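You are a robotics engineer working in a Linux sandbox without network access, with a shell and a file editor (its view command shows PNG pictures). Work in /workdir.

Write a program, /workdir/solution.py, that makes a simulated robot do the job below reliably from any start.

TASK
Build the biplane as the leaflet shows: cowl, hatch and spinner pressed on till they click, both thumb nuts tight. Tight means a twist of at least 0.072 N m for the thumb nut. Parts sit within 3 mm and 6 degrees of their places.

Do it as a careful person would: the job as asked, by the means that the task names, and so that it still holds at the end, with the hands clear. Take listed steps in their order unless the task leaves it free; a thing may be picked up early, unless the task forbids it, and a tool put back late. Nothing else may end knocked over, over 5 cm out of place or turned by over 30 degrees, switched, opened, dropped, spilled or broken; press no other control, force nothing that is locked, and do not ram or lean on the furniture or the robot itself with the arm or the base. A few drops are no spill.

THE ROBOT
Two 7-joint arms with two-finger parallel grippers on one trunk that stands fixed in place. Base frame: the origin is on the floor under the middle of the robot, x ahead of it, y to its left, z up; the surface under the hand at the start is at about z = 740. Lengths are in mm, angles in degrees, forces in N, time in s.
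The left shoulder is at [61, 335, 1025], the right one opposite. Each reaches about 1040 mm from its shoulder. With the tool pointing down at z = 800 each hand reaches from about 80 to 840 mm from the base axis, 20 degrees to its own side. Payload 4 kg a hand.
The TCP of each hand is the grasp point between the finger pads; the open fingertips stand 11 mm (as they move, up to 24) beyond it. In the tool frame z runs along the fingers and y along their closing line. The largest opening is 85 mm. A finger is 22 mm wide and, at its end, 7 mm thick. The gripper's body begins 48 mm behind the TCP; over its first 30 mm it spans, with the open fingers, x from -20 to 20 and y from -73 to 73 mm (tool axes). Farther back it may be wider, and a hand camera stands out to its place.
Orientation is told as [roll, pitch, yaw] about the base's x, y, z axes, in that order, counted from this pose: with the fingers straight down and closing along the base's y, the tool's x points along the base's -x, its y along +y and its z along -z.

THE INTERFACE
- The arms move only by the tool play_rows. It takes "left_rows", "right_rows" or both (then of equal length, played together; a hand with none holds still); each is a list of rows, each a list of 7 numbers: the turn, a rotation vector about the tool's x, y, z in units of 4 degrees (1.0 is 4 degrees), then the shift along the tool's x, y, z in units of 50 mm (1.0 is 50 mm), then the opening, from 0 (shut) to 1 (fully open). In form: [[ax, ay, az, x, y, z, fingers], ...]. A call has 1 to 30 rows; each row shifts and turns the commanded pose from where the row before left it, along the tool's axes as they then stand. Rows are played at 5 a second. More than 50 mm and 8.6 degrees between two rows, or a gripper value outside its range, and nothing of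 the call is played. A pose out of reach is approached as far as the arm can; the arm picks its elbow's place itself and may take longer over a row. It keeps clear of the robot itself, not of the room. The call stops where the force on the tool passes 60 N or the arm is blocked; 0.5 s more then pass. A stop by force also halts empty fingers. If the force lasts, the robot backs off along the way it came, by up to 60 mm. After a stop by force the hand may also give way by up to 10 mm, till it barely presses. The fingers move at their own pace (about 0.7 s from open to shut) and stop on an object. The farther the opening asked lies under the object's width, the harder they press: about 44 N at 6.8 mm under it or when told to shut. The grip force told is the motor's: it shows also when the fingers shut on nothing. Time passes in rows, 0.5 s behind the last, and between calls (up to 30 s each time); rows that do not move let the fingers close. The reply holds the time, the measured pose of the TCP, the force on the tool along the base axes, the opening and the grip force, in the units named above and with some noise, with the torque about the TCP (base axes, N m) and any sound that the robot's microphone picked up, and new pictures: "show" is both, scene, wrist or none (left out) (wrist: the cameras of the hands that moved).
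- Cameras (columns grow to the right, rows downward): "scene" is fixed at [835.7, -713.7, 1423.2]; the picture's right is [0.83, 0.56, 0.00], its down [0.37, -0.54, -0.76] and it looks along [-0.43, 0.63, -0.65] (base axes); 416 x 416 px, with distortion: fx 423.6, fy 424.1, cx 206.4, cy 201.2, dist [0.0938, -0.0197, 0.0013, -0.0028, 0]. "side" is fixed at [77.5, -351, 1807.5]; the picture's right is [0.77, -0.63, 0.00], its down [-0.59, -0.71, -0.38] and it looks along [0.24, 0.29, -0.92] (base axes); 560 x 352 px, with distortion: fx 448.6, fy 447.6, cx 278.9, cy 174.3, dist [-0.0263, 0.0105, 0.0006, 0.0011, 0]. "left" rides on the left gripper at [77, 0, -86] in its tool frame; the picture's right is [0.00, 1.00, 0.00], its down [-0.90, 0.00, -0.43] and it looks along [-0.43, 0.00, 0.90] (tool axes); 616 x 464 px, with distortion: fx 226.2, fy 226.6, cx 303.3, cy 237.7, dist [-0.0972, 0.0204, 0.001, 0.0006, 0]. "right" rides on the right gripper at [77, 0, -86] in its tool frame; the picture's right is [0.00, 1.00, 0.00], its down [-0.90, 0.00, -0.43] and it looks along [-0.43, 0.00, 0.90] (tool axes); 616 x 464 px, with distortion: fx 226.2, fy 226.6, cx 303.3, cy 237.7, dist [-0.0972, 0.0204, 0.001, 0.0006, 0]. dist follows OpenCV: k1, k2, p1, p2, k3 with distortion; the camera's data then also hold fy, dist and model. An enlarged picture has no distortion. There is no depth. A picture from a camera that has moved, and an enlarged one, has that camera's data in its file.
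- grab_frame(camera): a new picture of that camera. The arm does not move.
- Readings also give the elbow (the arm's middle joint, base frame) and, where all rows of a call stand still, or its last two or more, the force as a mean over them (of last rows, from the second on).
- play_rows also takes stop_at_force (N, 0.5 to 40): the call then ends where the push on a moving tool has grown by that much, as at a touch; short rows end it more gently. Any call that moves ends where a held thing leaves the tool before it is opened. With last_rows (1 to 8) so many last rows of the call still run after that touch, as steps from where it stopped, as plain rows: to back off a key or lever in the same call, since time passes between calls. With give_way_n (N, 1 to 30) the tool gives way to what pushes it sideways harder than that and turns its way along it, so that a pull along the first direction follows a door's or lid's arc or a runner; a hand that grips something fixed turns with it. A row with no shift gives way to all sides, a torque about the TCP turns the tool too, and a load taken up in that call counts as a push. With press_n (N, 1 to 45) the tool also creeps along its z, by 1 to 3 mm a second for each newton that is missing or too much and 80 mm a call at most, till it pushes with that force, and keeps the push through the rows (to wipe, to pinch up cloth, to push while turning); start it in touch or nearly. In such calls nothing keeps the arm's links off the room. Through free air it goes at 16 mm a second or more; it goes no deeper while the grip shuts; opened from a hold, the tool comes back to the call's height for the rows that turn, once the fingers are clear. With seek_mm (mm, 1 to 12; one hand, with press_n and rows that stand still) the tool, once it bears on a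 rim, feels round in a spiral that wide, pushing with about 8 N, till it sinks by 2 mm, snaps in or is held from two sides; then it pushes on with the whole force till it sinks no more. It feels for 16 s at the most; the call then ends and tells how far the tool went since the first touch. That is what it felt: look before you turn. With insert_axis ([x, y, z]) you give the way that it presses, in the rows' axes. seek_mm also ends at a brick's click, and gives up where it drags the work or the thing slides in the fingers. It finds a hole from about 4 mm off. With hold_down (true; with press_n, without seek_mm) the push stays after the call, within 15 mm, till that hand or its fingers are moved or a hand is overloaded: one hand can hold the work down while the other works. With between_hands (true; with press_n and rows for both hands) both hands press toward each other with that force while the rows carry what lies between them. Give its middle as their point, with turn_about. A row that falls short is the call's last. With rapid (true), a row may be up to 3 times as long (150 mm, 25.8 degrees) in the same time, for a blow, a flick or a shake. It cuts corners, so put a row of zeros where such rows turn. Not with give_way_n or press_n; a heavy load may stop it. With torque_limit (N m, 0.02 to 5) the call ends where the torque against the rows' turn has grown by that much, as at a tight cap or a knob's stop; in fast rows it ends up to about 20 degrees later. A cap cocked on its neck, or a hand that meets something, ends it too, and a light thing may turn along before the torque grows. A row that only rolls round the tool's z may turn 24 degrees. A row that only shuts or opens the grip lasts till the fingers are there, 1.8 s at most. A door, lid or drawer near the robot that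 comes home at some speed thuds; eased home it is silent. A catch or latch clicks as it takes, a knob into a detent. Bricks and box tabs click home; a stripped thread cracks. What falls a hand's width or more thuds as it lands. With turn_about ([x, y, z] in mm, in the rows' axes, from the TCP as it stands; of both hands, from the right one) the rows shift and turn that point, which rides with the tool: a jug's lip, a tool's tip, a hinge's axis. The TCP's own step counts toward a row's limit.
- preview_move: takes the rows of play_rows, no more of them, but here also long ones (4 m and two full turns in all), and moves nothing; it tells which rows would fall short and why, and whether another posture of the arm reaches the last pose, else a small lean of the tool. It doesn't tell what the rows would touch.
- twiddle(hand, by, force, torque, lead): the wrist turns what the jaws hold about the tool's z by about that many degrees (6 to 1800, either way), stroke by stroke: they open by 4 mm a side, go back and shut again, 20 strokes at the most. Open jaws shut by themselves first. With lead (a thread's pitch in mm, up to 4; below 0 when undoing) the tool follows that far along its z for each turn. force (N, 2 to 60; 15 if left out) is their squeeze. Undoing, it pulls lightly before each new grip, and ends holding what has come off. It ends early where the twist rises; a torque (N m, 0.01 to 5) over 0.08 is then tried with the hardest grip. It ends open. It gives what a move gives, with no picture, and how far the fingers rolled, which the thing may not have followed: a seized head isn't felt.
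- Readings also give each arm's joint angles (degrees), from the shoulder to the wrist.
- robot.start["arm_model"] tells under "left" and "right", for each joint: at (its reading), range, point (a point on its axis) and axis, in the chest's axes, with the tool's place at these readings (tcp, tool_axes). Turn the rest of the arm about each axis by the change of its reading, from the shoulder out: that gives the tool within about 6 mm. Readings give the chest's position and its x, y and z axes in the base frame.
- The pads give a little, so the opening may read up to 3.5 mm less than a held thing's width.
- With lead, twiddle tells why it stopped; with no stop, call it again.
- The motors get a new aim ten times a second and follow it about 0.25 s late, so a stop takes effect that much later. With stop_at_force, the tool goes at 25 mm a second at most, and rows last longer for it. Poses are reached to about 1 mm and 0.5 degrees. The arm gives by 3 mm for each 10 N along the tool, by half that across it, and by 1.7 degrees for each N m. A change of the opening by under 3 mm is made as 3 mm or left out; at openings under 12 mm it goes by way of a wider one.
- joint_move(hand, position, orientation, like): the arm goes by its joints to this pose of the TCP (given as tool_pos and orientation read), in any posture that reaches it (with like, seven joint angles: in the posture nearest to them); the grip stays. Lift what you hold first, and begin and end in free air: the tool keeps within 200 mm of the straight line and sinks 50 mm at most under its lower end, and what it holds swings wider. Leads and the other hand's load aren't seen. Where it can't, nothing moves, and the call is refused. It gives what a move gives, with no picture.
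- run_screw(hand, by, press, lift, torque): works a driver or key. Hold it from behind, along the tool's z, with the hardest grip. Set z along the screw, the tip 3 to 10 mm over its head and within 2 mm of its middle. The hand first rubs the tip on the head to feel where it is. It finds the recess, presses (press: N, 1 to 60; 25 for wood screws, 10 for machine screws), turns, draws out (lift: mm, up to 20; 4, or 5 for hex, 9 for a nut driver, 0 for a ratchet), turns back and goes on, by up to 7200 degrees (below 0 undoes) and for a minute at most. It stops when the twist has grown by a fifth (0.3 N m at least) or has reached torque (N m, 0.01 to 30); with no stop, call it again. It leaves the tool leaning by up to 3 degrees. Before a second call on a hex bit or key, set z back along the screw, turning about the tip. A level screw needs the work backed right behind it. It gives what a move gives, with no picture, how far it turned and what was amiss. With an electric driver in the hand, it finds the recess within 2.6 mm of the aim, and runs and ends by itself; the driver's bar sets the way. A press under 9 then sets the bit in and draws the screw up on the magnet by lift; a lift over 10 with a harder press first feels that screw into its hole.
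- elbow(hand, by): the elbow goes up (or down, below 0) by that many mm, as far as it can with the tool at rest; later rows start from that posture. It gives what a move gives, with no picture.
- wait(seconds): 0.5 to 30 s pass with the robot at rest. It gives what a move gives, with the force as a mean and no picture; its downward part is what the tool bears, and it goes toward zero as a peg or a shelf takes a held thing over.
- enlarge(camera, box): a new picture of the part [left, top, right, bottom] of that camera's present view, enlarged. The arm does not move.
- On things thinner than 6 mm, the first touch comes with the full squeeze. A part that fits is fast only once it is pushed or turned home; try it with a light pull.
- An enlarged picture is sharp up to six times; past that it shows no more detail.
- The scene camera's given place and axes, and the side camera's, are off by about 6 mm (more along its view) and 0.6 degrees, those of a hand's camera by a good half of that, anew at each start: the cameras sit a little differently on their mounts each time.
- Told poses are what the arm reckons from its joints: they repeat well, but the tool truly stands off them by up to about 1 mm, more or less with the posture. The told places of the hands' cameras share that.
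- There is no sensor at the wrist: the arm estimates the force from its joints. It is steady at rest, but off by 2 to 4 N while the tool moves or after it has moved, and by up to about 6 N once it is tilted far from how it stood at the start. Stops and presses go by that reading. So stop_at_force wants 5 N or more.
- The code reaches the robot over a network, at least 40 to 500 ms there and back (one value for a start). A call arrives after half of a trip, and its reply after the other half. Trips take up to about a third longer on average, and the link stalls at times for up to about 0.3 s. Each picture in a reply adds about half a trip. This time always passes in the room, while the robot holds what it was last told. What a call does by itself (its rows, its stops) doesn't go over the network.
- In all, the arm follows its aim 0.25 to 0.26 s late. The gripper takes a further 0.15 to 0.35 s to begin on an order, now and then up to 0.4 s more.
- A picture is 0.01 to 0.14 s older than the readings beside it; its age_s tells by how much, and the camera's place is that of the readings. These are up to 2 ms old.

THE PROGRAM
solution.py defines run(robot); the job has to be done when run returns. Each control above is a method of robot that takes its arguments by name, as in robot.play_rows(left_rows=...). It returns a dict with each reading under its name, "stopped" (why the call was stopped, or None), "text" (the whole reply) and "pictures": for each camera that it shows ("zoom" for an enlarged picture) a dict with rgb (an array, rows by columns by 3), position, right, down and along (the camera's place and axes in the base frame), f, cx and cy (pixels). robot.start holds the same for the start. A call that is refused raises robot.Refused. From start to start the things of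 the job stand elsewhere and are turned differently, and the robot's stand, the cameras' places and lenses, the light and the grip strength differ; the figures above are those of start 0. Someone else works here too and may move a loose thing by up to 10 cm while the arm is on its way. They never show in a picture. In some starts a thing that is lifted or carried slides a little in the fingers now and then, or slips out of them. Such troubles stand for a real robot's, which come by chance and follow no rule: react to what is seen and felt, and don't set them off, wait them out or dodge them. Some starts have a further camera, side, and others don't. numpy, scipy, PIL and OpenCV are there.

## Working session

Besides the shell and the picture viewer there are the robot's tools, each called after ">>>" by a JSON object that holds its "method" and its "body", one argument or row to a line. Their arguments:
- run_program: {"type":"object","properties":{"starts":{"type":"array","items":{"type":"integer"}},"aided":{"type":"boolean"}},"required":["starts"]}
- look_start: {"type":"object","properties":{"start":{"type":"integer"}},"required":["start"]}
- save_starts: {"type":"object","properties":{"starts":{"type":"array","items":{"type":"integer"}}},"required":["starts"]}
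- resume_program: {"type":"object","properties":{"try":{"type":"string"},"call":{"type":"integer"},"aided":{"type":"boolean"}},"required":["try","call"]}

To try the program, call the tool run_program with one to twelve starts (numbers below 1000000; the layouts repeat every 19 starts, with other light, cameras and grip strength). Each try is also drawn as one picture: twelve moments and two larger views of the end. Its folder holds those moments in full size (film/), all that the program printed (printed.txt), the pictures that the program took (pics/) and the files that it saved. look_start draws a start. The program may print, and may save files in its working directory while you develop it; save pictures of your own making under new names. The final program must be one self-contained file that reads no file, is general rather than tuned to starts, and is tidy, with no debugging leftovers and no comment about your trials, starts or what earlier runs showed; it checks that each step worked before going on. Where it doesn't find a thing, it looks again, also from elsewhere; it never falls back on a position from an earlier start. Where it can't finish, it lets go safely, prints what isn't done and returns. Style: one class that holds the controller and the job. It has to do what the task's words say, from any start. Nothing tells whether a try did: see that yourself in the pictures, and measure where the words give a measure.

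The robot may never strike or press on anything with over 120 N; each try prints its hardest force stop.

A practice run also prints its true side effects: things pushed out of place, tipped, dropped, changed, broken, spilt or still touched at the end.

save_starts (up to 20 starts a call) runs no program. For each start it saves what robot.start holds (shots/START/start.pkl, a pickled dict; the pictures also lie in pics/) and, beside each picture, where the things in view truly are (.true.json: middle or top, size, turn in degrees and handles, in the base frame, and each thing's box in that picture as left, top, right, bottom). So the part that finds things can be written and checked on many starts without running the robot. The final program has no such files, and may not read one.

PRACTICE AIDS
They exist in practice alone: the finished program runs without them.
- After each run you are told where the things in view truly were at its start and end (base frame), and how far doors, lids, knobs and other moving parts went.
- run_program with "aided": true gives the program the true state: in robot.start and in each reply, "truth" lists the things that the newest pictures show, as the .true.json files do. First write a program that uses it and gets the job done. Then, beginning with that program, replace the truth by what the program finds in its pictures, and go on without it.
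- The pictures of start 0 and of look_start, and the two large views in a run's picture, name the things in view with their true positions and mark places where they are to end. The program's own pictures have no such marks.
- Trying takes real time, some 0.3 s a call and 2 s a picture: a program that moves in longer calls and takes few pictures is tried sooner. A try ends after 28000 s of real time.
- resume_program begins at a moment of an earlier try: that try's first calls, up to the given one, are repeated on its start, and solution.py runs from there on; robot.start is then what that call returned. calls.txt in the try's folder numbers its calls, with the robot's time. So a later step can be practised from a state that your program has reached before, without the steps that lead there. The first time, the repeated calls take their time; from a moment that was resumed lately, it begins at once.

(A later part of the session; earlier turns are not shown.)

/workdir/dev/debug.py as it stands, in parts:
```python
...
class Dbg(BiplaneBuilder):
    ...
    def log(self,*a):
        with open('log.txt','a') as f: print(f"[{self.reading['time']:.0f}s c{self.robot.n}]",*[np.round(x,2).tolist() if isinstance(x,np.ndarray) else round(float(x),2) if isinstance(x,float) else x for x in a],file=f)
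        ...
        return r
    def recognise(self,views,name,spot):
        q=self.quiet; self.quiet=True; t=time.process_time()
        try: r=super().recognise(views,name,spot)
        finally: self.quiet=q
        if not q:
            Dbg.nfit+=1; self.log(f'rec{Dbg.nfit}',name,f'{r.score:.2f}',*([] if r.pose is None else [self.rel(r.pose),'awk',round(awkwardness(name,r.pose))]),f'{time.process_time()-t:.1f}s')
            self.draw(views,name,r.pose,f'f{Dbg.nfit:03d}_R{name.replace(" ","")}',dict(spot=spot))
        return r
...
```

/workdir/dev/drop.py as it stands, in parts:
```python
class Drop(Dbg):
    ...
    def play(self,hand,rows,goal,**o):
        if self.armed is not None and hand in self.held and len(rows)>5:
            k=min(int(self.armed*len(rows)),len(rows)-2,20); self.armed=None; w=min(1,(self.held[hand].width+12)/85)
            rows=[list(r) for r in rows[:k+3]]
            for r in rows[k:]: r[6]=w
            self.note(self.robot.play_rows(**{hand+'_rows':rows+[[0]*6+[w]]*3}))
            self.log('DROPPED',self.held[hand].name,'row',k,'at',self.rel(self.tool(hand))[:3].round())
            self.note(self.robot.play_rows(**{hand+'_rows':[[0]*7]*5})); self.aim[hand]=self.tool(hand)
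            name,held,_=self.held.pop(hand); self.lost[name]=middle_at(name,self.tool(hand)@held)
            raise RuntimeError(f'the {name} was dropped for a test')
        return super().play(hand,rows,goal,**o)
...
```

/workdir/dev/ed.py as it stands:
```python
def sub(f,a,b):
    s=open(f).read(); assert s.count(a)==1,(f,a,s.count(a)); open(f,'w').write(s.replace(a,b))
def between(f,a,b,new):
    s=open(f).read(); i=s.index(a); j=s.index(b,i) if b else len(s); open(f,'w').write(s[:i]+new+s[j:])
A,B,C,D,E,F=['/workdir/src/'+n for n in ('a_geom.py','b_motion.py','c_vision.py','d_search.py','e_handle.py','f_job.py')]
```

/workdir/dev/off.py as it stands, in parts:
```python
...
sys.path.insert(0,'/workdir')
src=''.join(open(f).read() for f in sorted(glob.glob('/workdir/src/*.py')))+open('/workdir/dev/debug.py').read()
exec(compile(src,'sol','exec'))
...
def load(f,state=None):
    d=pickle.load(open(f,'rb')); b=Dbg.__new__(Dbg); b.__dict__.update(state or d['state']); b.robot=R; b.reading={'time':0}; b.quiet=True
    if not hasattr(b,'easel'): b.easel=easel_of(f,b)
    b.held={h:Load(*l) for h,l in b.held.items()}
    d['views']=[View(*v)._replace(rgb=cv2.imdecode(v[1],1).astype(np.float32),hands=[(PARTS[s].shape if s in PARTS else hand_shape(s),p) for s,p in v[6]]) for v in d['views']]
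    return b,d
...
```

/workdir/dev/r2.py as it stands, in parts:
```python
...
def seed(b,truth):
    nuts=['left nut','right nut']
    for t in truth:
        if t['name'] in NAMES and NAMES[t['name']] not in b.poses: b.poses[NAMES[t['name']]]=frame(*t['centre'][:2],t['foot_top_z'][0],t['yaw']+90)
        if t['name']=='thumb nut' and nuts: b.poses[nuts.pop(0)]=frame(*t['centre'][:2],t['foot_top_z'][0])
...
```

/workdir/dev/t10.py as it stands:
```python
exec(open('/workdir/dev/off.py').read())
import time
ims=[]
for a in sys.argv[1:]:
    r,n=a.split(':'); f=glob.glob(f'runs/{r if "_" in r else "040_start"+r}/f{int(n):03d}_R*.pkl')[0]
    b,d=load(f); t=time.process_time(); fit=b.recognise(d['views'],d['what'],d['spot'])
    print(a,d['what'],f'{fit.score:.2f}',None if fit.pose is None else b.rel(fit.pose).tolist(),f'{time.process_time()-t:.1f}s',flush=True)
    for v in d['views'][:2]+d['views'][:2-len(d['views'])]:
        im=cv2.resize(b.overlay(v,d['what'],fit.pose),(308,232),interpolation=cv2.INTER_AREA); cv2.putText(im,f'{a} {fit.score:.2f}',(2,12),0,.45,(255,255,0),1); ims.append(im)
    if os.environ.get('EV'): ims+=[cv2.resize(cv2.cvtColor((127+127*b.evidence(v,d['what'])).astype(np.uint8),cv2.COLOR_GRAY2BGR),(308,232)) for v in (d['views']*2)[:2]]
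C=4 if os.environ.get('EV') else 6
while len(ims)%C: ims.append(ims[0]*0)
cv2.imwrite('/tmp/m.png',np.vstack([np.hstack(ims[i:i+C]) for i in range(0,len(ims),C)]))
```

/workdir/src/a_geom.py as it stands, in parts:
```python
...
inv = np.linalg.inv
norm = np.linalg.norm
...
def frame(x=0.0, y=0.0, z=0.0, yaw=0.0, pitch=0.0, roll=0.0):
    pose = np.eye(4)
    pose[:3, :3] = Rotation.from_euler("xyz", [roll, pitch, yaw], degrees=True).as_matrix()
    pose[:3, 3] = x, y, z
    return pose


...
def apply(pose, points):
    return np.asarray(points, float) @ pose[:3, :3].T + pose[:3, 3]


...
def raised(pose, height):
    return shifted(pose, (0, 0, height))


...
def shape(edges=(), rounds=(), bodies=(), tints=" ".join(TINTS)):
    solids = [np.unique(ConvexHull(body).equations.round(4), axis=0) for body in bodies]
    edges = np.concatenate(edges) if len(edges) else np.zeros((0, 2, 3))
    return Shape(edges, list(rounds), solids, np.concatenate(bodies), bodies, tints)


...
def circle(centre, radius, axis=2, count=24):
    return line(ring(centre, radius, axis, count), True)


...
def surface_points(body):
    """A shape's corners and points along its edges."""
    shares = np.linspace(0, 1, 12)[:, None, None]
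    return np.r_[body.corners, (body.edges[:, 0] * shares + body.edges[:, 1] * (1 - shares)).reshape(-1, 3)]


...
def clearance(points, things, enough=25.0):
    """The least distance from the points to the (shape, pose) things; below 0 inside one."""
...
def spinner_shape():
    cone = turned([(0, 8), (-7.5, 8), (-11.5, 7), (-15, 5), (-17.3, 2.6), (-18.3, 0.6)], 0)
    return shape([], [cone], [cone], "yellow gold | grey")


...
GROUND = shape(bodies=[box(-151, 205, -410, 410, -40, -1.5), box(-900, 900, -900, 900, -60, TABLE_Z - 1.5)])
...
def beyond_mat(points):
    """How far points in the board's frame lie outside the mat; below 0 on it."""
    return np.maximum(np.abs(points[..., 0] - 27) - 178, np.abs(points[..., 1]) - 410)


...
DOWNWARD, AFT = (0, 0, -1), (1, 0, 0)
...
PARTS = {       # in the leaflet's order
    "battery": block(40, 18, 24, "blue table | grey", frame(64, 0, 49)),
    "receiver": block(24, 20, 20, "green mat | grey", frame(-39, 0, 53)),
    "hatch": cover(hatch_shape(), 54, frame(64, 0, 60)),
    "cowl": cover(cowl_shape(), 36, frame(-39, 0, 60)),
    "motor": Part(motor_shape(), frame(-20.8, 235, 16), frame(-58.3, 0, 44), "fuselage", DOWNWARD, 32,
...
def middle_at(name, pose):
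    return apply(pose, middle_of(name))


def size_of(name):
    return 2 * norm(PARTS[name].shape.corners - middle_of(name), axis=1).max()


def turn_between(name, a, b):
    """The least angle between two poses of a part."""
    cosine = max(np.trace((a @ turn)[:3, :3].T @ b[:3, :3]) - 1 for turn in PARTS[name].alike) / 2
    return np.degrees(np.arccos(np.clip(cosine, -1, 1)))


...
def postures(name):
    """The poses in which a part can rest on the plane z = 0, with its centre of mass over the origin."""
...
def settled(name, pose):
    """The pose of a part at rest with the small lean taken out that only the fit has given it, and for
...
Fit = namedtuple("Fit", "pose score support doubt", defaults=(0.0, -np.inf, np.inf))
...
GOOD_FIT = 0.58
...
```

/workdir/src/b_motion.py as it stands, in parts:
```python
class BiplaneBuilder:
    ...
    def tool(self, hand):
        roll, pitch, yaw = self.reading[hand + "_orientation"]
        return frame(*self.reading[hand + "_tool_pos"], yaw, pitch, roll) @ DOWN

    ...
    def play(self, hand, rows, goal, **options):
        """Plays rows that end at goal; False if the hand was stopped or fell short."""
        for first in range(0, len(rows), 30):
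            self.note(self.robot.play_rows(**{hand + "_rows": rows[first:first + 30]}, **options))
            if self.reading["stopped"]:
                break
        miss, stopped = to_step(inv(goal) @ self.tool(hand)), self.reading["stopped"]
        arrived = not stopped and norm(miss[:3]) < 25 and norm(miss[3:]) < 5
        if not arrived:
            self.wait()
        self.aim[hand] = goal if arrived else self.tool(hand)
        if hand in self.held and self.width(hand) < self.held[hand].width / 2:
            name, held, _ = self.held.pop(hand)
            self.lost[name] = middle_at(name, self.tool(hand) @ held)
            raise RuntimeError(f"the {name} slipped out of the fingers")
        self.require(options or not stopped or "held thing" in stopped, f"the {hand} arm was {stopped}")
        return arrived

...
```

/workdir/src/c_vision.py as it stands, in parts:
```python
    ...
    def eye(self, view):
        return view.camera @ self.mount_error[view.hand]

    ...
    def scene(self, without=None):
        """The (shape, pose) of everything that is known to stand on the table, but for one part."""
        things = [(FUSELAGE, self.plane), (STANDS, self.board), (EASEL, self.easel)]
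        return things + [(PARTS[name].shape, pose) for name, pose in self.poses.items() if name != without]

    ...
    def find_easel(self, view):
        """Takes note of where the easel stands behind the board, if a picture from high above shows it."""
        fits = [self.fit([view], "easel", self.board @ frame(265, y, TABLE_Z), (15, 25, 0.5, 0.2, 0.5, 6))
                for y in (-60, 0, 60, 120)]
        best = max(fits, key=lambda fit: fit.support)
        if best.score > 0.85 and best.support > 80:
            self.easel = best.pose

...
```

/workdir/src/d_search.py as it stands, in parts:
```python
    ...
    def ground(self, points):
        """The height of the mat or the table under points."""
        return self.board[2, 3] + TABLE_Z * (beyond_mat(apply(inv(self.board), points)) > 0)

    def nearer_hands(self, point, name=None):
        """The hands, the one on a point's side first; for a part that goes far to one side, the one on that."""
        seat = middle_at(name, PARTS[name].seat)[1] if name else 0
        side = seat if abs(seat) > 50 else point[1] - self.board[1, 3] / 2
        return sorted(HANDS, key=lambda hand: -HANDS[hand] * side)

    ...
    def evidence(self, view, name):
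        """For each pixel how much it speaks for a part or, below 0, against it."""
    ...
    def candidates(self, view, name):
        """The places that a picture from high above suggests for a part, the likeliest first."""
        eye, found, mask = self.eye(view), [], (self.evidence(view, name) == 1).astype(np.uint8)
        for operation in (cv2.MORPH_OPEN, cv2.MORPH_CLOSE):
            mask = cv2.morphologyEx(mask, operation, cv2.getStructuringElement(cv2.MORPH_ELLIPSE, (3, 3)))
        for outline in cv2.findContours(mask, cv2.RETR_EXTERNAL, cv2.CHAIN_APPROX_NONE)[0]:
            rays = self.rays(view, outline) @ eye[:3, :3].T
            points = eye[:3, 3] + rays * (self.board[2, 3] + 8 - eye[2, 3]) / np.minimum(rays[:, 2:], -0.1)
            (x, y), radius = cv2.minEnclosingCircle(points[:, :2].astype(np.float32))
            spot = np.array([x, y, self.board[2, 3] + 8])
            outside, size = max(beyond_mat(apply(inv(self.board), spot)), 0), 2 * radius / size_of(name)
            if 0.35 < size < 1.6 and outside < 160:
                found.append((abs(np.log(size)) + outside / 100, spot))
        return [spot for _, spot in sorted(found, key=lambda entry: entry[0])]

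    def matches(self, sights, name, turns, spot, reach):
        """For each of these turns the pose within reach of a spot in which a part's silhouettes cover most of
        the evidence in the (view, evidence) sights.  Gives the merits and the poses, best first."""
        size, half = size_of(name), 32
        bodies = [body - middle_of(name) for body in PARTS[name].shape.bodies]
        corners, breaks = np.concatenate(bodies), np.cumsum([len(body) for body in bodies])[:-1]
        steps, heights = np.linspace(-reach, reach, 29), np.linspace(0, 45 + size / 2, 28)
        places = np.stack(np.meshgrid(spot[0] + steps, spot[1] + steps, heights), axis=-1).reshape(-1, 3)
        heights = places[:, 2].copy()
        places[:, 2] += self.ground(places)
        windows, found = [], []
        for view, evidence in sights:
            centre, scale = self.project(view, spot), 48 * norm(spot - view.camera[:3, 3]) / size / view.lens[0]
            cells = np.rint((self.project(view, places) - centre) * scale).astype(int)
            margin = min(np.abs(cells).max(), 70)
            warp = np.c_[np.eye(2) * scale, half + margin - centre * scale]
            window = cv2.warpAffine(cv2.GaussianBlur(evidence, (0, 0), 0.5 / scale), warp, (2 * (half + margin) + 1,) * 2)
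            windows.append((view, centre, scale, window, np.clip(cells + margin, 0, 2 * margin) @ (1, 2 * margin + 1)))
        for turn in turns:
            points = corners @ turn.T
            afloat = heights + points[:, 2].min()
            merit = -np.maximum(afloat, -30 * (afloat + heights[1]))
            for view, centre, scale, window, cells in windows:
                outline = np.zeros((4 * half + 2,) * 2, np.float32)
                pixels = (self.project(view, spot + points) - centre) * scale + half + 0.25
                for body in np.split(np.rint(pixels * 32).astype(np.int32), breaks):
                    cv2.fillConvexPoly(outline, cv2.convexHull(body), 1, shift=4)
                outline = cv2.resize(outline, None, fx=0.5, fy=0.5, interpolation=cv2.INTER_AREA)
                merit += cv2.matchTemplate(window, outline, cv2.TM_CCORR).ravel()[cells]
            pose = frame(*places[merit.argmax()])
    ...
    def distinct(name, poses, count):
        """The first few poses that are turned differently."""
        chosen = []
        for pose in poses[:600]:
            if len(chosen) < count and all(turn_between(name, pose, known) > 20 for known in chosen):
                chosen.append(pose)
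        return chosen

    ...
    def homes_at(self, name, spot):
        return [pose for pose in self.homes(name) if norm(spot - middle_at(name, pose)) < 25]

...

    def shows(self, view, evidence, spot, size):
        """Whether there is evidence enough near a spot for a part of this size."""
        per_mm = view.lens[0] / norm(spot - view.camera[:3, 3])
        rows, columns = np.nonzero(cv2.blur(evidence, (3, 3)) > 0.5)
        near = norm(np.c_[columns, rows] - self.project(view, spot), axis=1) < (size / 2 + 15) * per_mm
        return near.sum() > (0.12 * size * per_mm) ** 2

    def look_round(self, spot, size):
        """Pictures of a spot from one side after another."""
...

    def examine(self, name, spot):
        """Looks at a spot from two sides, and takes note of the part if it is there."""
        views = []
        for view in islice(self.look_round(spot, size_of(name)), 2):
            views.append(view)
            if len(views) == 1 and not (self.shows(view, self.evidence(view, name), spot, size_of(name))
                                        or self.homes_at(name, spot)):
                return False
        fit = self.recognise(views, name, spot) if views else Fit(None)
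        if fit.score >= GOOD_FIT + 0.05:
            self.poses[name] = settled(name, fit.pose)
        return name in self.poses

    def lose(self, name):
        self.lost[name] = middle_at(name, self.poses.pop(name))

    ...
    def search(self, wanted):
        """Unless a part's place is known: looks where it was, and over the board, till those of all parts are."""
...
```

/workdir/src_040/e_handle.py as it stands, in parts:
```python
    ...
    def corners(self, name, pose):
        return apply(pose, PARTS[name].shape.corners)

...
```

View /tmp/m.png

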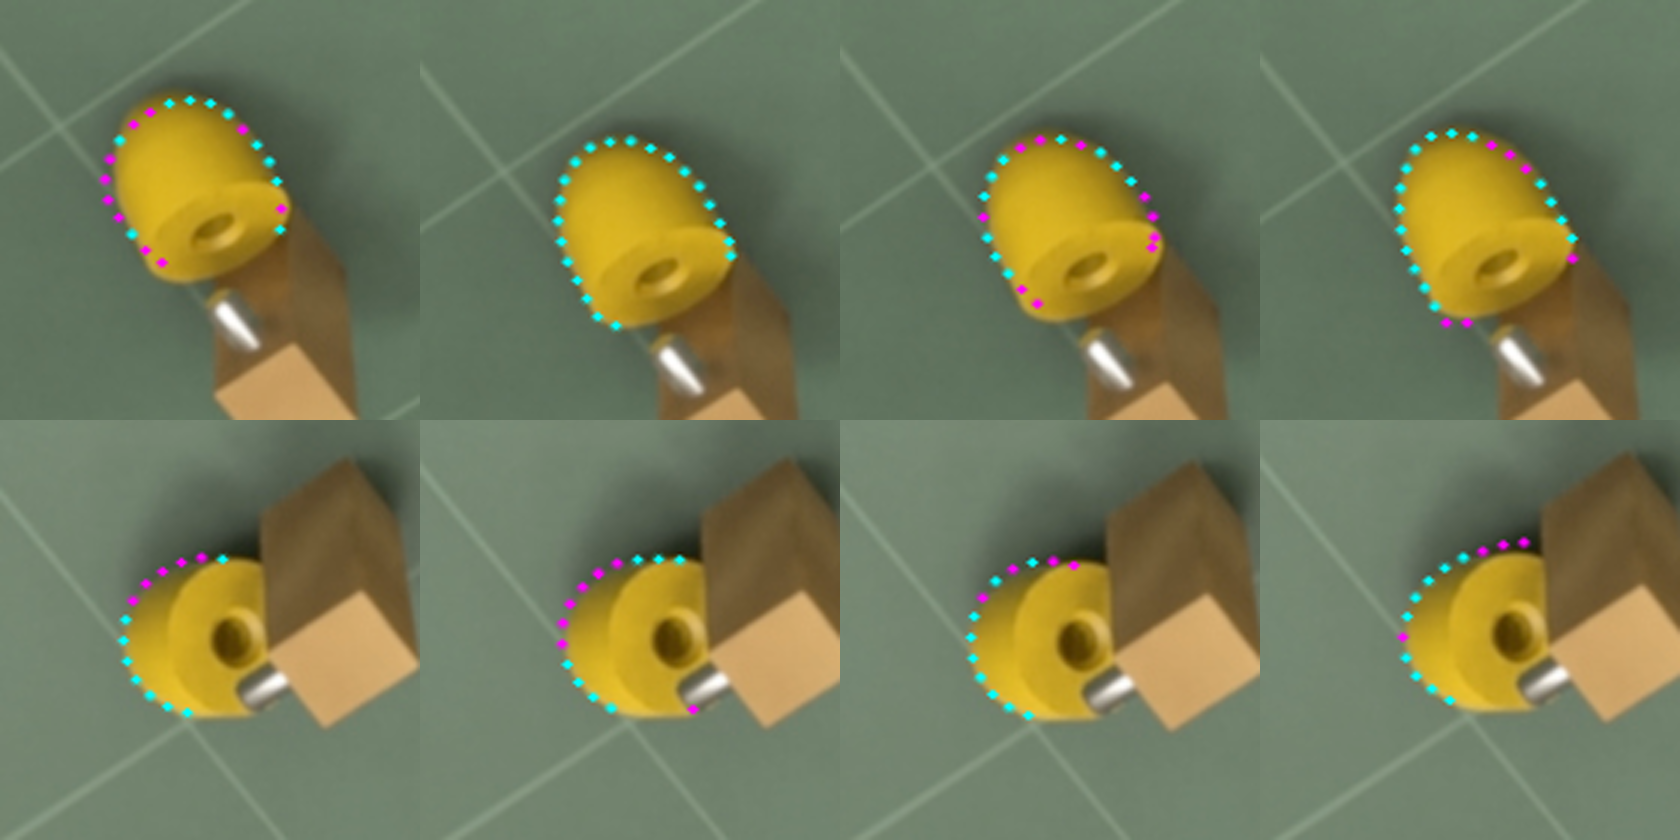

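```bash
cd /workdir; python3 - <<'E'
exec(open('/workdir/dev/ed.py').read())
sub(A,'''    return shape([], [cone], [cone], "yellow gold | grey")''','''    return shape([circle((0, 0, 0), radius, 0) for radius in (8, 2.3)], [cone], [cone], "yellow | gold grey")''')
sub(C,"best.support > 80","best.support > 50")
between(D,'    def recognise(self','    def shows(','''    def recognise(self, sights, name, spot):
        """The best fit of a part near a spot: in one of its homes, at rest on the mat or the table, or leaning."""
        views, size = [view for view, _ in sights], size_of(name)
        play = np.clip(size / 25, 1.2, 3)

        def judge(pose, *spreads):
            """The fit to all pictures, scored in each by itself: they may disagree by a millimetre."""
            middle = frame(*middle_at(name, pose))
            for spread in spreads:
                pose = self.fit(views, name, pose, spread, middle).pose
            apart = [self.fit([view], name, pose, (0.6, 0.6, 0.3, 0.3, 0.3, 0.6), middle) for view in views]
            return Fit(pose, np.mean([fit.score for fit in apart]), np.mean([fit.support for fit in apart]))

        def best():
            return max(fits, key=lambda fit: fit.support, default=Fit(None))

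        def possible(fit):
            points = apply(fit.pose, surface_points(PARTS[name].shape))
            return clearance(points, self.scene() + [(GROUND, raised(self.board, 1.5))], 0) > -4

        fits = [judge(pose, (6, 6, 1, 2, 1, 4), (2, 2, 1, 2, 1, 2)) for pose in self.homes_at(name, spot)]
        sights = [sight for sight in sights if self.shows(*sight, spot, size)]
        if best().score > 0.85 or not sights:
            return best()
        resting = np.array([(frame(yaw=yaw) @ pose)[:3, :3] for pose in postures(name) for yaw in range(0, 360, 6)])
        spot = middle_at(name, self.matches(sights, name, resting[::2], spot, size / 2 + 15)[0])
        for guess in self.distinct(name, self.matches(sights, name, resting, spot, size / 4), 8):
            afloat = self.corners(name, guess)[:, 2].min() - self.ground(middle_at(name, guess))
            fits += filter(possible, [judge(raised(guess, -afloat), (play, play, 0.5, 0.6, 0.6, 5))])
        if best().score < 0.78:
            guesses = self.matches(sights, name, np.r_[resting, Rotation.random(3000, 0).as_matrix()], spot, size / 3)
            for spread in (0.12, 0.05):
                jolts = Rotation.from_rotvec(np.random.default_rng(0).normal(0, spread, (30, 3))).as_matrix()
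                turns = np.concatenate([jolts @ guess[:3, :3] for guess in self.distinct(name, guesses, 16)])
                guesses = self.matches(sights, name, turns, middle_at(name, guesses[0]), size / 4)
            leaning = [judge(guess, (play, play, play, 6, 6, 6), (1, 1, 1, 3, 3, 3))
                       for guess in self.distinct(name, guesses, 14)]
            fits += [Fit(fit.pose, fit.score - 0.05, fit.support * 0.85) for fit in filter(possible, leaning)]
        return best()

''')
between(D,'    def examine(self','    def lose(','''    def examine(self, name, spot):
        """Looks at a spot till two sides show something like a part there, and takes note of it if it is one."""
        sights, size = [], size_of(name)
        for count, view in enumerate(self.look_round(spot, size), 1):
            sight = view, self.evidence(view, name)
            if self.homes_at(name, spot) or self.shows(*sight, spot, size):
                sights.append(sight)
            if len(sights) == 2 or count == 2 + 2 * len(sights):
                break
        fit = self.recognise(sights, name, spot) if sights else Fit(None)
        if fit.score >= GOOD_FIT + 0.05:
            self.poses[name] = settled(name, fit.pose)
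        return name in self.poses

''')
sub('/workdir/dev/debug.py','''    def recognise(self,views,name,spot):
        q=self.quiet; self.quiet=True; t=time.process_time()
        try: r=super().recognise(views,name,spot)''','''    def recognise(self,sights,name,spot):
        q=self.quiet; self.quiet=True; t=time.process_time(); views=[s[0] for s in sights]
        try: r=super().recognise(sights,name,spot)''')
sub('/workdir/dev/t10.py',"fit=b.recognise(d['views'],d['what'],d['spot'])","S=[(v,b.evidence(v,d['what'])) for v in d['views']]; S=[s for s in S if b.homes_at(d['what'],d['spot']) or b.shows(*s,d['spot'],size_of(d['what']))] or S; fit=b.recognise(S,d['what'],d['spot'])")
E
python3 dev/t10.py 152:190 152:193 157:142 157:254 161:86 158:114 152:161 155:75 160:110
```

```text
152:190 spinner 0.81 [-55.3, -340.2, 16.4, 116.2, -26.8, 59.2] 7.3s
152:193 spinner 0.81 [-55.3, -340.3, 15.6, -22.0, -52.4, -7.5] 8.6s
157:142 fin 0.00 [133.9, 134.0, 2.0, -18.7, 117.5, -117.5] 3.1s
157:254 fin 0.90 [312.9, 181.3, 6.7, 4.5, -115.7, 3.0] 2.4s
161:86 motor 0.00 [-104.8, -60.7, 0.0, -82.1, 60.0, 82.1] 3.6s
158:114 fin 0.78 [230.6, 23.5, -9.4, -35.3, 106.4, -105.9] 2.5s
152:161 propeller 0.90 [-94.9, 161.6, 7.3, -179.7, 1.0, 0.1] 2.2s
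155:75 motor 0.91 [14.1, 59.3, 15.3, -86.3, 39.9, -55.7] 3.0s
160:110 tailplane 0.91 [145.8, 150.2, 17.7, -9.4, 160.3, 1.8] 13.6s
```

View /tmp/m.png

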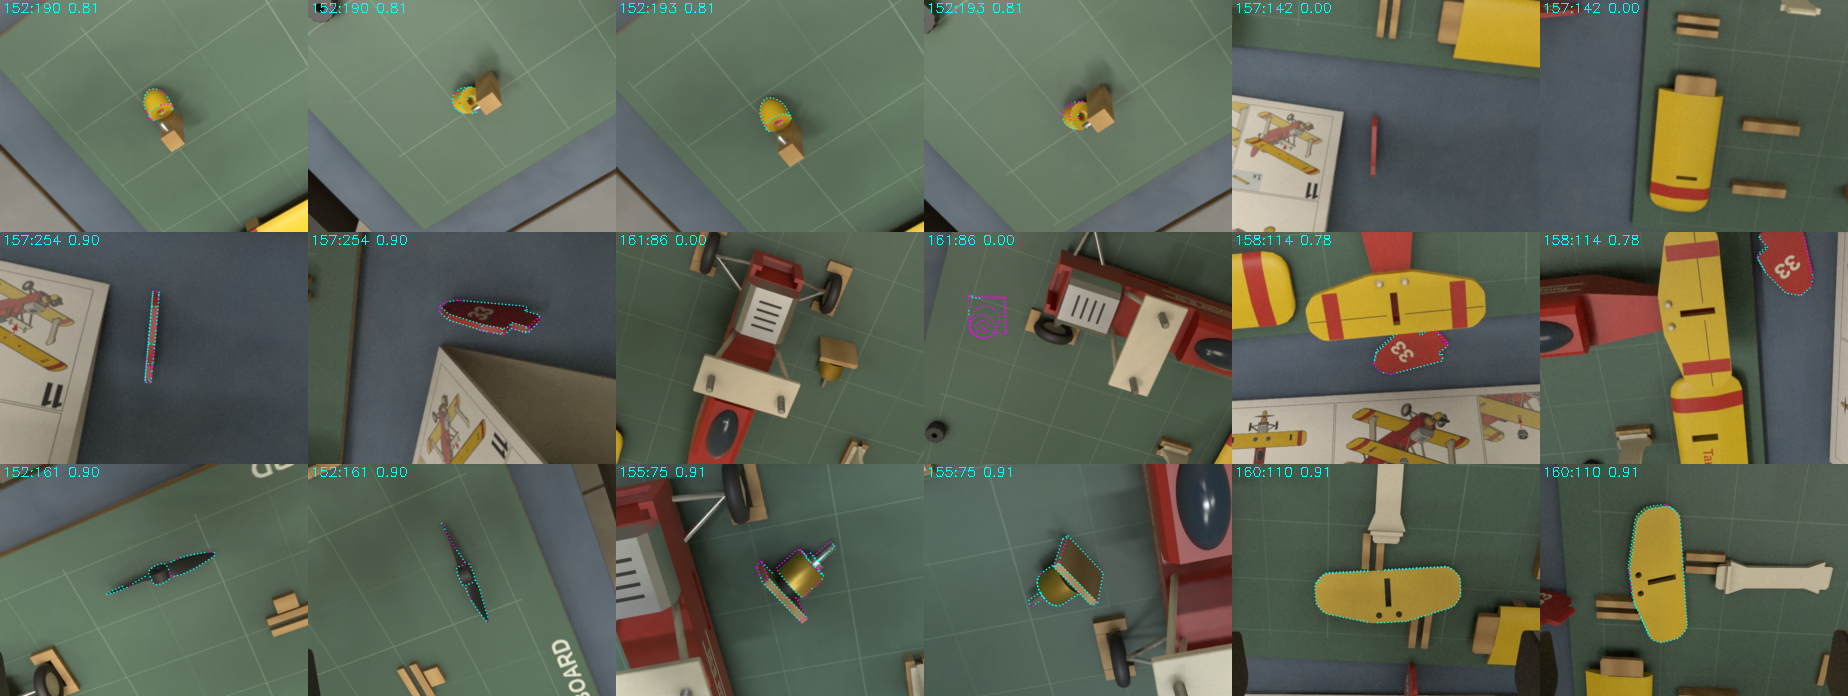

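```bash
cd /workdir; python3 - <<'E'
exec(open('/workdir/dev/ed.py').read())
sub(D,'''    def nearer_hands(''','''    def landing(self, start, way):
        """The point on a falling line that is just over the first thing it meets."""
        for height in range(136, 0, -8):
            point = start + np.multiply(way, min(0, self.board[2, 3] + height - start[2]) / way[2])
            if clearance([point - (0, 0, 8)], self.scene(), 1) < 0:
                break
        return point

    def nearer_hands(''')
between(D,'''            rays = self.rays(view, outline) @ eye[:3, :3].T
            points = eye''','''            if 0.35 < size''','''            centre, radius = cv2.minEnclosingCircle(outline)
            rays = self.rays(view, [centre, np.add(centre, (radius, 0)), np.add(centre, (0, radius))]) @ eye[:3, :3].T
            if radius < 2 or rays[:, 2].max() > -0.2:
                continue
            spot = self.landing(eye[:3, 3], rays[0])
            points = rays * (spot - eye[:3, 3])[2] / rays[:, 2:]
            size = 2 * norm(points[1:] - points[0], axis=1).min() / size_of(name)
            outside = max(beyond_mat(apply(inv(self.board), spot)), 0)
''')
sub(D,'''        steps, heights = np.linspace(-reach, reach, 29), np.linspace(0, 45 + size / 2, 28)
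''','''        steps, height = np.linspace(-reach, reach, 29), spot[2] - self.ground(spot)
        heights = np.linspace(max(0, height - 45), height + 25 + size / 3, 28)
''')
sub(D,'''        heights = places[:, 2].copy()
        places[:, 2] += self.ground(places)
''','''        slack, heights = heights[1] - heights[0], places[:, 2].copy()
        places[:, 2] += self.ground(places)
''')
sub(D,"-30 * (afloat + heights[1]))","-30 * (afloat + slack))")
sub(B,"self.lost[name] = middle_at(name, self.tool(hand) @ held)","self.lost[name] = self.landing(middle_at(name, self.tool(hand) @ held), DOWNWARD)")
sub('/workdir/dev/drop.py',"self.lost[name]=middle_at(name,self.tool(hand)@held)","self.lost[name]=self.landing(middle_at(name,self.tool(hand)@held),DOWNWARD)")
E
cat > dev/t11.py <<'E'
exec(open('/workdir/dev/off.py').read())
import time,re,random
items=[]
for d in sorted(glob.glob('runs/040_start*'))+sorted(glob.glob('runs/033_start*')):
    for l in open(d+'/log.txt'):
        m=re.search(r'rec(\d+) (.*?) (\d\.\d\d) (\[.*\])?.* ([\d.]+)s$',l)
        if m and float(m[3])>=0.63: items.append((glob.glob(f'{d}/f{int(m[1]):03d}_R*.pkl')[0],float(m[3])))
random.seed(1); random.shuffle(items); k=int(sys.argv[1]); T=0;N=0; ds=[]
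for f,old in items[k::2][:int(sys.argv[2])]:
    b,d=load(f); n=d['what']; t=time.process_time()
    S=[(v,b.evidence(v,n)) for v in d['views']]; S=[s for s in S if b.homes_at(n,d['spot']) or b.shows(*s,d['spot'],size_of(n))]
    fit=b.recognise(S,n,d['spot']) if S else Fit(None); T+=time.process_time()-t; N+=1
    dd=(99,99) if fit.pose is None else (norm(middle_at(n,fit.pose)-middle_at(n,d['pose'])),turn_between(n,fit.pose,d['pose'])); ds.append(fit.score-old)
    if dd[0]>1.5 or dd[1]>(16 if len(PARTS[n].alike)>2 else 5) or fit.score<old-0.06: print(f[5:-4],len(S),old,round(fit.score,2),np.round(dd,1),flush=True)
print(len(items),N,T/N,np.mean(ds))
E
(python3 dev/t11.py 0 110 > /tmp/a0 2>&1 &  python3 dev/t11.py 1 110 > /tmp/a1 2>&1; wait); cat /tmp/a0 /tmp/a1
```

```text
Still running in the background as job /tmp/bash_jobs.1000/d4301155782b (pid 9752).
```

```bash
cat /tmp/a0 /tmp/a1; top -bn1 | head -12
```

```text
040_start162/f019_Rrightnut 2 0.82 0.7 [0.2 9.4]
033_start144/f028_Rbattery 2 0.74 0.0 [99 99]
040_start157/f424_Rfin 1 0.63 0.92 [48.3 89.4]
040_start156/f105_Rspinner 2 0.92 0.71 [ 0.7 12.3]
040_start157/f020_Rleftnut 2 0.84 0.56 [  4.1 171.7]
040_start158/f123_Rfin 1 0.65 0.73 [7.2 1.8]
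040_start158/f156_Rrightwing 2 1.0 0.85 [ 12.7 179.3]
040_start154/f216_Rupperwing 2 1.0 1.0 [3. 0.]
040_start163/f020_Rleftnut 2 0.83 0.49 [  4.2 168.3]
033_start135/f012_Rbattery 2 0.94 0.85 [0.4 1.2]
040_start157/f022_Rrightnut 2 0.86 0.76 [ 0.2 10.3]
040_start158/f026_Rbattery 2 0.94 0.62 [3.1 8.8]
040_start154/f226_Rupperwing 2 0.97 1.0 [22.2  2.5]
040_start155/f408_Rrightwing 2 0.94 0.93 [ 16.3 175.4]
040_start161/f309_Rupperwing 2 1.0 0.98 [ 13.  179.8]
040_start156/f284_Rrightwing 2 0.78 0.83 [  9.  177.6]
033_start140/f166_Rrightnut 2 0.81 0.7 [0.3 6.4]
040_start154/f219_Rupperwing 2 1.0 1.0 [1.6 0.1]
040_start157/f167_Rfin 1 0.64 0.79 [ 31.4 179.6]
040_start163/f139_Rleftnut 2 0.83 0.47 [  4.  169.7]
040_start159/f165_Rrightwing 2 1.0 0.63 [11.1 10.6]
033_start137/f012_Rbattery 2 0.86 0.77 [1.2 0.4]
040_start157/f076_Rpropeller 2 0.85 0.6 [ 5.3 93.7]
040_start162/f134_Rtailplane 2 0.99 0.34 [208.3 124.1]
040_start152/f304_Rrightstrut 0 0.67 0.0 [99 99]
040_start156/f043_Rreceiver 1 0.94 0.68 [17.6 88.5]
040_start158/f134_Rleftnut 2 0.81 0.74 [0.3 9. ]
033_start140/f022_Rcowl 2 0.9 0.46 [ 4.8 39.7]
040_start156/f019_Rleftnut 2 0.85 0.78 [ 0.2 11.3]
033_start141/f096_Rspinner 2 0.77 0.92 [ 0.4 16.1]
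040_start160/f157_Rrightwing 2 0.87 0.82 [2.8 1.2]
040_start160/f994_Rrightnut 2 0.82 0.2 [33.8 29. ]
040_start154/f012_Rbattery 2 0.93 0.85 [0.7 1.1]
040_start154/f222_Rupperwing 2 1.0 1.0 [6.4 0.1]
040_start160/f973_Rrightnut 2 0.82 0.72 [0.2 3. ]
033_start140/f024_Rrightnut 2 0.82 0.53 [ 1.8 67.9]
033_start136/f018_Rcowl 2 0.81 0.81 [1.7 0.3]
040_start153/f135_Rleftwing 2 0.95 0.51 [205.7 129.7]
040_start159/f021_Rrightnut 2 0.87 0.5 [ 1.8 25.8]
033_start137/f172_Rleftnut 2 0.82 0.71 [0.4 3.9]
040_start154/f225_Rupperwing 2 0.91 1.0 [32.7  0.4]
040_start157/f202_Rfin 1 0.64 0.75 [27.9  5.6]
top - 23:04:47 up  8:03,  0 users,  load average: 3.58, 3.01, 2.16
Tasks: 84 total, 3 running, 81 sleep, 0 d-sleep, 0 stopped, 0 zombie
%Cpu(s): 95.3 us,  2.3 sy,  0.0 ni,  0.0 id,  0.0 wa,  0.0 hi,  0.0 si,  2.3 st 
MiB Mem :   3984.7 total,   3155.3 free,    640.3 used,    467.5 buff/cache     
MiB Swap:      0.0 total,      0.0 free,      0.0 used.   3344.4 avail Mem 

  PID USER      PR  NI    VIRT    RES    SHR S  %CPU  %MEM     TIME+ COMMAND
 9758 agent     20   0  633960 169332  59340 R 128.1   4.1   9:44.24 python3.13
 9757 agent     20   0  631620 167028  59372 R  64.1   4.1   9:21.66 python3.13
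    1 root      10 -10   67608  14452   9960 S   4.9   0.4   3:36.65 process_a+
  440 root      20   0   49456  33112   5628 S   4.9   0.8   2:46.62 python3.13
    2 root      20   0       0      0      0 S   0.0   0.0   0:00.01 kthreadd
```

```bash
cd /workdir; kill -- -$(cat /tmp/bash_jobs.1000/d4301155782b/pid); sed -i '1a import os; os.environ["OMP_NUM_THREADS"]=os.environ["OPENBLAS_NUM_THREADS"]="1"' dev/off.py; sed -i 's/^C=4 if/C=8 if/; s/(308,232)/(232,174)/g' dev/t10.py; EV=1 python3 dev/t10.py 033_start144:28 157:20 158:26 159:165 157:76 162:134 156:43 033_start140:22 033_start140:24 153:135 159:21 158:156
```

```text
033_start144:28 battery 0.00 None 10.5s
157:20 left nut 0.56 [-82.2, -332.0, 17.4, 72.0, -164.2, 12.9] 8.0s
158:26 battery 0.62 [19.2, -275.6, 2.6, 2.3, -9.7, 74.4] 8.3s
159:165 right wing 0.63 [12.5, -146.5, 12.1, -0.4, 10.0, -2.0] 11.1s
157:76 propeller 0.60 [-120.2, 14.1, 5.8, -15.0, -176.0, -7.4] 7.1s
162:134 tailplane 0.34 [-129.9, 346.5, 200.9, 10.0, -108.6, -113.5] 7.4s
156:43 receiver 0.68 [-92.4, 63.8, 28.0, 14.1, -90.9, 24.5] 3.6s
033_start140:22 cowl 0.46 [5.2, 409.2, 8.7, -41.9, 51.1, 49.8] 7.6s
033_start140:24 right nut 0.53 [251.4, -266.5, -2.2, -117.4, 41.9, 66.4] 6.8s
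153:135 left wing 0.51 [188.1, 249.0, 156.1, 81.2, 61.8, 79.3] 7.0s
159:21 right nut 0.50 [246.6, -259.5, 2.0, 125.5, 101.0, 21.5] 6.9s
158:156 right wing 0.85 [-74.2, -65.1, 10.1, -13.5, 179.2, 0.6] 1.4s
```

View /tmp/m.png

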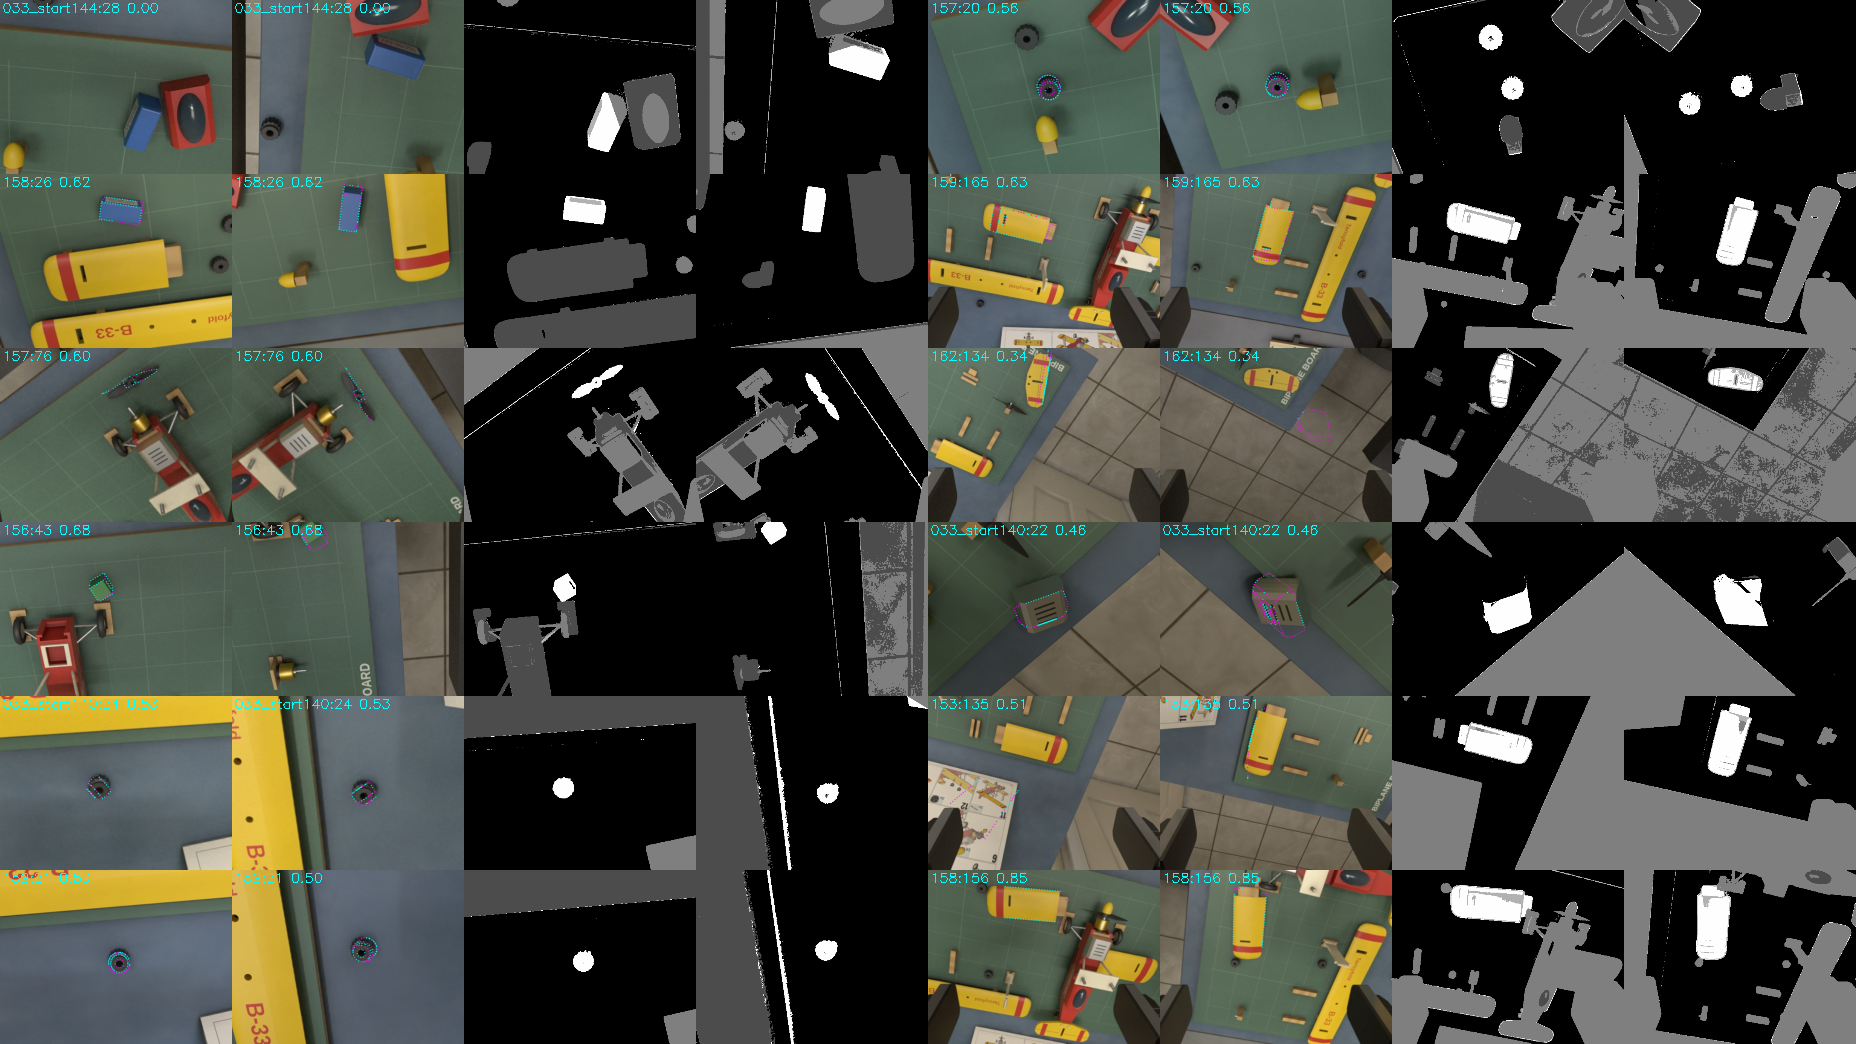

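```bash
cd /workdir; python3 - <<'E'
exec(open('/workdir/dev/off.py').read())
np.set_printoptions(suppress=True)
for f in ['runs/040_start157/f020_Rleftnut.pkl','runs/040_start158/f026_Rbattery.pkl','runs/040_start159/f021_Rrightnut.pkl','runs/040_start157/f076_Rpropeller.pkl']:
    b,d=load(f); n=d['what']; size=size_of(n); spot=d['spot']; print(n,'spot',apply(inv(b.board),spot).round(),'old',apply(inv(b.board),middle_at(n,d['pose'])).round(1),d['pose'][2,:3].round(2))
    S=[(v,b.evidence(v,n)) for v in d['views']]
    resting = np.array([(frame(yaw=yaw) @ pose)[:3, :3] for pose in postures(n) for yaw in range(0, 360, 6)])
    spot = middle_at(n, b.matches(S, n, resting[::2], spot, size / 2 + 15)[0]); print(' 1st',apply(inv(b.board),spot).round(1))
    for g in b.distinct(n, b.matches(S, n, resting, spot, size / 4), 4):
        print('  ',apply(inv(b.board),middle_at(n,g)).round(1),g[2,:3].round(2),round(turn_between(n,g,d['pose'])))
E
```

```text
left nut spot [ -82. -335.    8.] old [ -81.6 -333.3    6.8] [-0.  0.  1.]
 1st [ -82.3 -332.7   10.4]
   [ -81.5 -332.7   11.1] [-1.  0.  0.] 91
   [ -81.5 -333.1   11.1] [-1.  0.  0.] 90
   [ -81.9 -332.7   11.1] [-1.  0.  0.] 90
   [ -81.5 -333.1   11.1] [-1.  0.  0.] 90
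battery spot [  18. -280.  124.] old [  17.5 -278.4   11.6] [-0.01  0.    1.  ]
 1st [  23.5 -246.2  114. ]
   [  19.1 -258.6   69. ] [ 1.    0.   -0.01] 106
   [  19.1 -258.6   69. ] [ 1.    0.   -0.01] 91
   [  19.1 -258.6   69. ] [ 1.    0.   -0.01] 91
   [  19.1 -258.6   69. ] [ 1.    0.   -0.01] 105
right nut spot [ 238. -259.    8.] old [ 247.5 -259.7   -4.8] [ 0. -0. -1.]
 1st [ 247.1 -259.4   -4.3]
   [ 247.5 -259.8   -4.6] [-1.  0.  0.] 90
   [ 247.9 -259.    -4.6] [-1.  0.  0.] 90
   [ 247.1 -259.    -4.6] [-1.  0.  0.] 90
   [ 247.9 -259.8   -4.6] [-1.  0.  0.] 90
propeller spot [-116.    1.  138.] old [-113.2   17.3    4. ] [-1. -0. -0.]
 1st [-135.7   16.2   92.6]
   [-124.2    6.2   51.2] [-0.  0. -1.] 90
   [-124.2    6.2   51.2] [-0.  0. -1.] 90
   [-124.2   12.    47.6] [-1.  0.  0.] 3
   [-124.2   12.    47.6] [1. 0. 0.] 180
```

```bash
cd /workdir; python3 - <<'E'
exec(open('/workdir/dev/ed.py').read())
between(D,'        resting = np.array([(frame','    def shows(','''        yaws = np.array([frame(yaw=yaw)[:3, :3] for yaw in range(0, 360, 6)])
        resting = [yaws @ posture[:3, :3] for posture in postures(name)]
        spot = middle_at(name, self.matches(sights, name, np.concatenate(resting)[::2], spot, size / 2 + 15)[0])
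        for turns in resting:
            for guess in self.distinct(name, self.matches(sights, name, turns, spot, size / 4), 4):
                afloat = self.corners(name, guess)[:, 2].min() - self.ground(middle_at(name, guess))
                fits += filter(possible, [judge(raised(guess, -afloat), (play, play, 0.5, 0.6, 0.6, 5))])
        for turns in resting if best().score < 0.78 else ():
            for count, spread in ((14, 22), (30, 7), (30, 3)):
                jolts = np.random.default_rng(0).normal(0, spread, (count, len(turns), 3))
                turns = Rotation.from_rotvec(jolts.reshape(-1, 3), True).as_matrix() @ np.tile(turns, (count, 1, 1))
                guesses = self.distinct(name, self.matches(sights, name, turns, spot, size / 3), 5)
                turns = np.array(guesses)[:, :3, :3]
            leaning = [judge(guess, (play, play, play, 6, 6, 6), (1, 1, 1, 3, 3, 3)) for guess in guesses]
            fits += [Fit(fit.pose, fit.score - 0.05, fit.support * 0.85) for fit in filter(possible, leaning)]
        return best()

''')
sub(D,"for pose in poses[:600]:","for pose in poses[:400]:")
for f in ('t10','t11'):
    s=open(f'/workdir/dev/{f}.py').read().replace("b,d=load(f);","b,d=load(f); d['spot']=d['spot'] if b.homes_at(d['what'],d['spot']) or d['spot'][2]<790 else b.landing(d['spot'],DOWNWARD);"); open(f'/workdir/dev/{f}.py','w').write(s)
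sub('/workdir/dev/t11.py',"random.seed(1)","cv2.setNumThreads(1); random.seed(1)")
E
(timeout 500 python3 dev/t11.py 0 110 > /tmp/a0 2>&1 &  timeout 500 python3 dev/t11.py 1 110 > /tmp/a1 2>&1; wait); cat /tmp/a0 /tmp/a1
```

```text
033_start144/f028_Rbattery 2 0.74 0.33 [ 9.2 90.4]
040_start157/f424_Rfin 1 0.63 0.92 [48.3 89.4]
040_start156/f105_Rspinner 2 0.92 0.67 [0.4 7.5]
040_start158/f123_Rfin 1 0.65 0.73 [7.2 1.8]
040_start154/f216_Rupperwing 2 1.0 1.0 [3. 0.]
033_start135/f012_Rbattery 2 0.94 0.85 [0.4 1.2]
033_start133/f083_Rspinner 2 0.94 0.88 [0. 5.]
040_start154/f226_Rupperwing 2 0.97 1.0 [22.2  2.5]
040_start156/f284_Rrightwing 2 0.78 0.85 [  8.9 177.5]
040_start154/f219_Rupperwing 2 1.0 1.0 [1.6 0.1]
040_start160/f634_Rrightwing 2 0.7 0.76 [1.5 2.1]
040_start157/f167_Rfin 1 0.64 0.75 [ 35.8 179.5]
040_start152/f304_Rrightstrut 0 0.67 0.0 [99 99]
040_start156/f043_Rreceiver 0 0.94 0.0 [99 99]
040_start163/f071_Rcowl 2 0.91 0.92 [1.9 0.1]
040_start155/f012_Rbattery 2 0.93 0.94 [1.5 0.3]
392 110 3.475778501336364 -0.014026274085743641
033_start140/f022_Rcowl 2 0.9 0.43 [ 4.5 40.3]
033_start141/f096_Rspinner 2 0.77 0.92 [ 0.5 18.6]
040_start160/f994_Rrightnut 2 0.82 0.15 [32.9 23.6]
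040_start154/f012_Rbattery 2 0.93 0.86 [0.3 0.9]
040_start154/f222_Rupperwing 2 1.0 1.0 [6.4 0.1]
040_start161/f225_Rleftwing 2 0.92 0.97 [ 13.6 179.5]
033_start140/f024_Rrightnut 2 0.82 0.73 [ 0.2 15.1]
033_start136/f018_Rcowl 2 0.81 0.81 [1.7 0.3]
033_start144/f079_Rspinner 2 0.75 0.95 [ 0.5 16. ]
040_start154/f131_Rfin 2 0.75 0.31 [ 50.1 171.6]
040_start154/f225_Rupperwing 2 0.91 1.0 [32.7  0.4]
040_start157/f202_Rfin 1 0.64 0.75 [ 47.6 179.8]
392 110 3.8477081527454557 -0.009170663943899003
```

```bash
cd /workdir; sed -i 's/^C=8 if/C=4 if/; s/(232,174)/(400,301)/g' dev/t10.py;  python3 dev/t10.py 033_start144:28 156:105 033_start140:22 160:994 154:131 154:225 156:284 161:225; python3 -c "
import cv2,numpy as np
a=cv2.imread('/tmp/m.png'); r=[a[i*301:(i+1)*301] for i in range(3)]; t=np.hstack(r); t=[t[:,i*1600:(i+1)*1600] for i in range(4)]; cv2.imwrite('/tmp/m.png',np.vstack(t))"
```

```text
033_start144:28 battery 0.33 [-77.8, -246.6, 20.0, -10.4, -90.1, -10.6] 12.4s
156:105 spinner 0.67 [-59.0, -339.9, 13.2, 148.9, -16.7, 58.0] 4.3s
033_start140:22 cowl 0.43 [4.9, 409.6, 8.1, -60.1, -45.9, -105.2] 10.3s
160:994 right nut 0.15 [-39.5, -213.6, 0.2, 17.9, 14.0, -44.1] 6.5s
154:131 fin 0.31 [222.1, 165.7, 47.7, 33.0, -43.5, -37.7] 7.0s
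154:225 upper wing 1.00 [-174.7, 102.6, 3.8, -173.9, -11.0, -42.8] 2.5s
156:284 right wing 0.85 [88.8, -217.7, 8.0, -1.6, -0.7, 0.9] 9.2s
161:225 left wing 0.97 [178.1, 239.1, 13.7, -0.3, -1.6, 22.3] 0.5s
```

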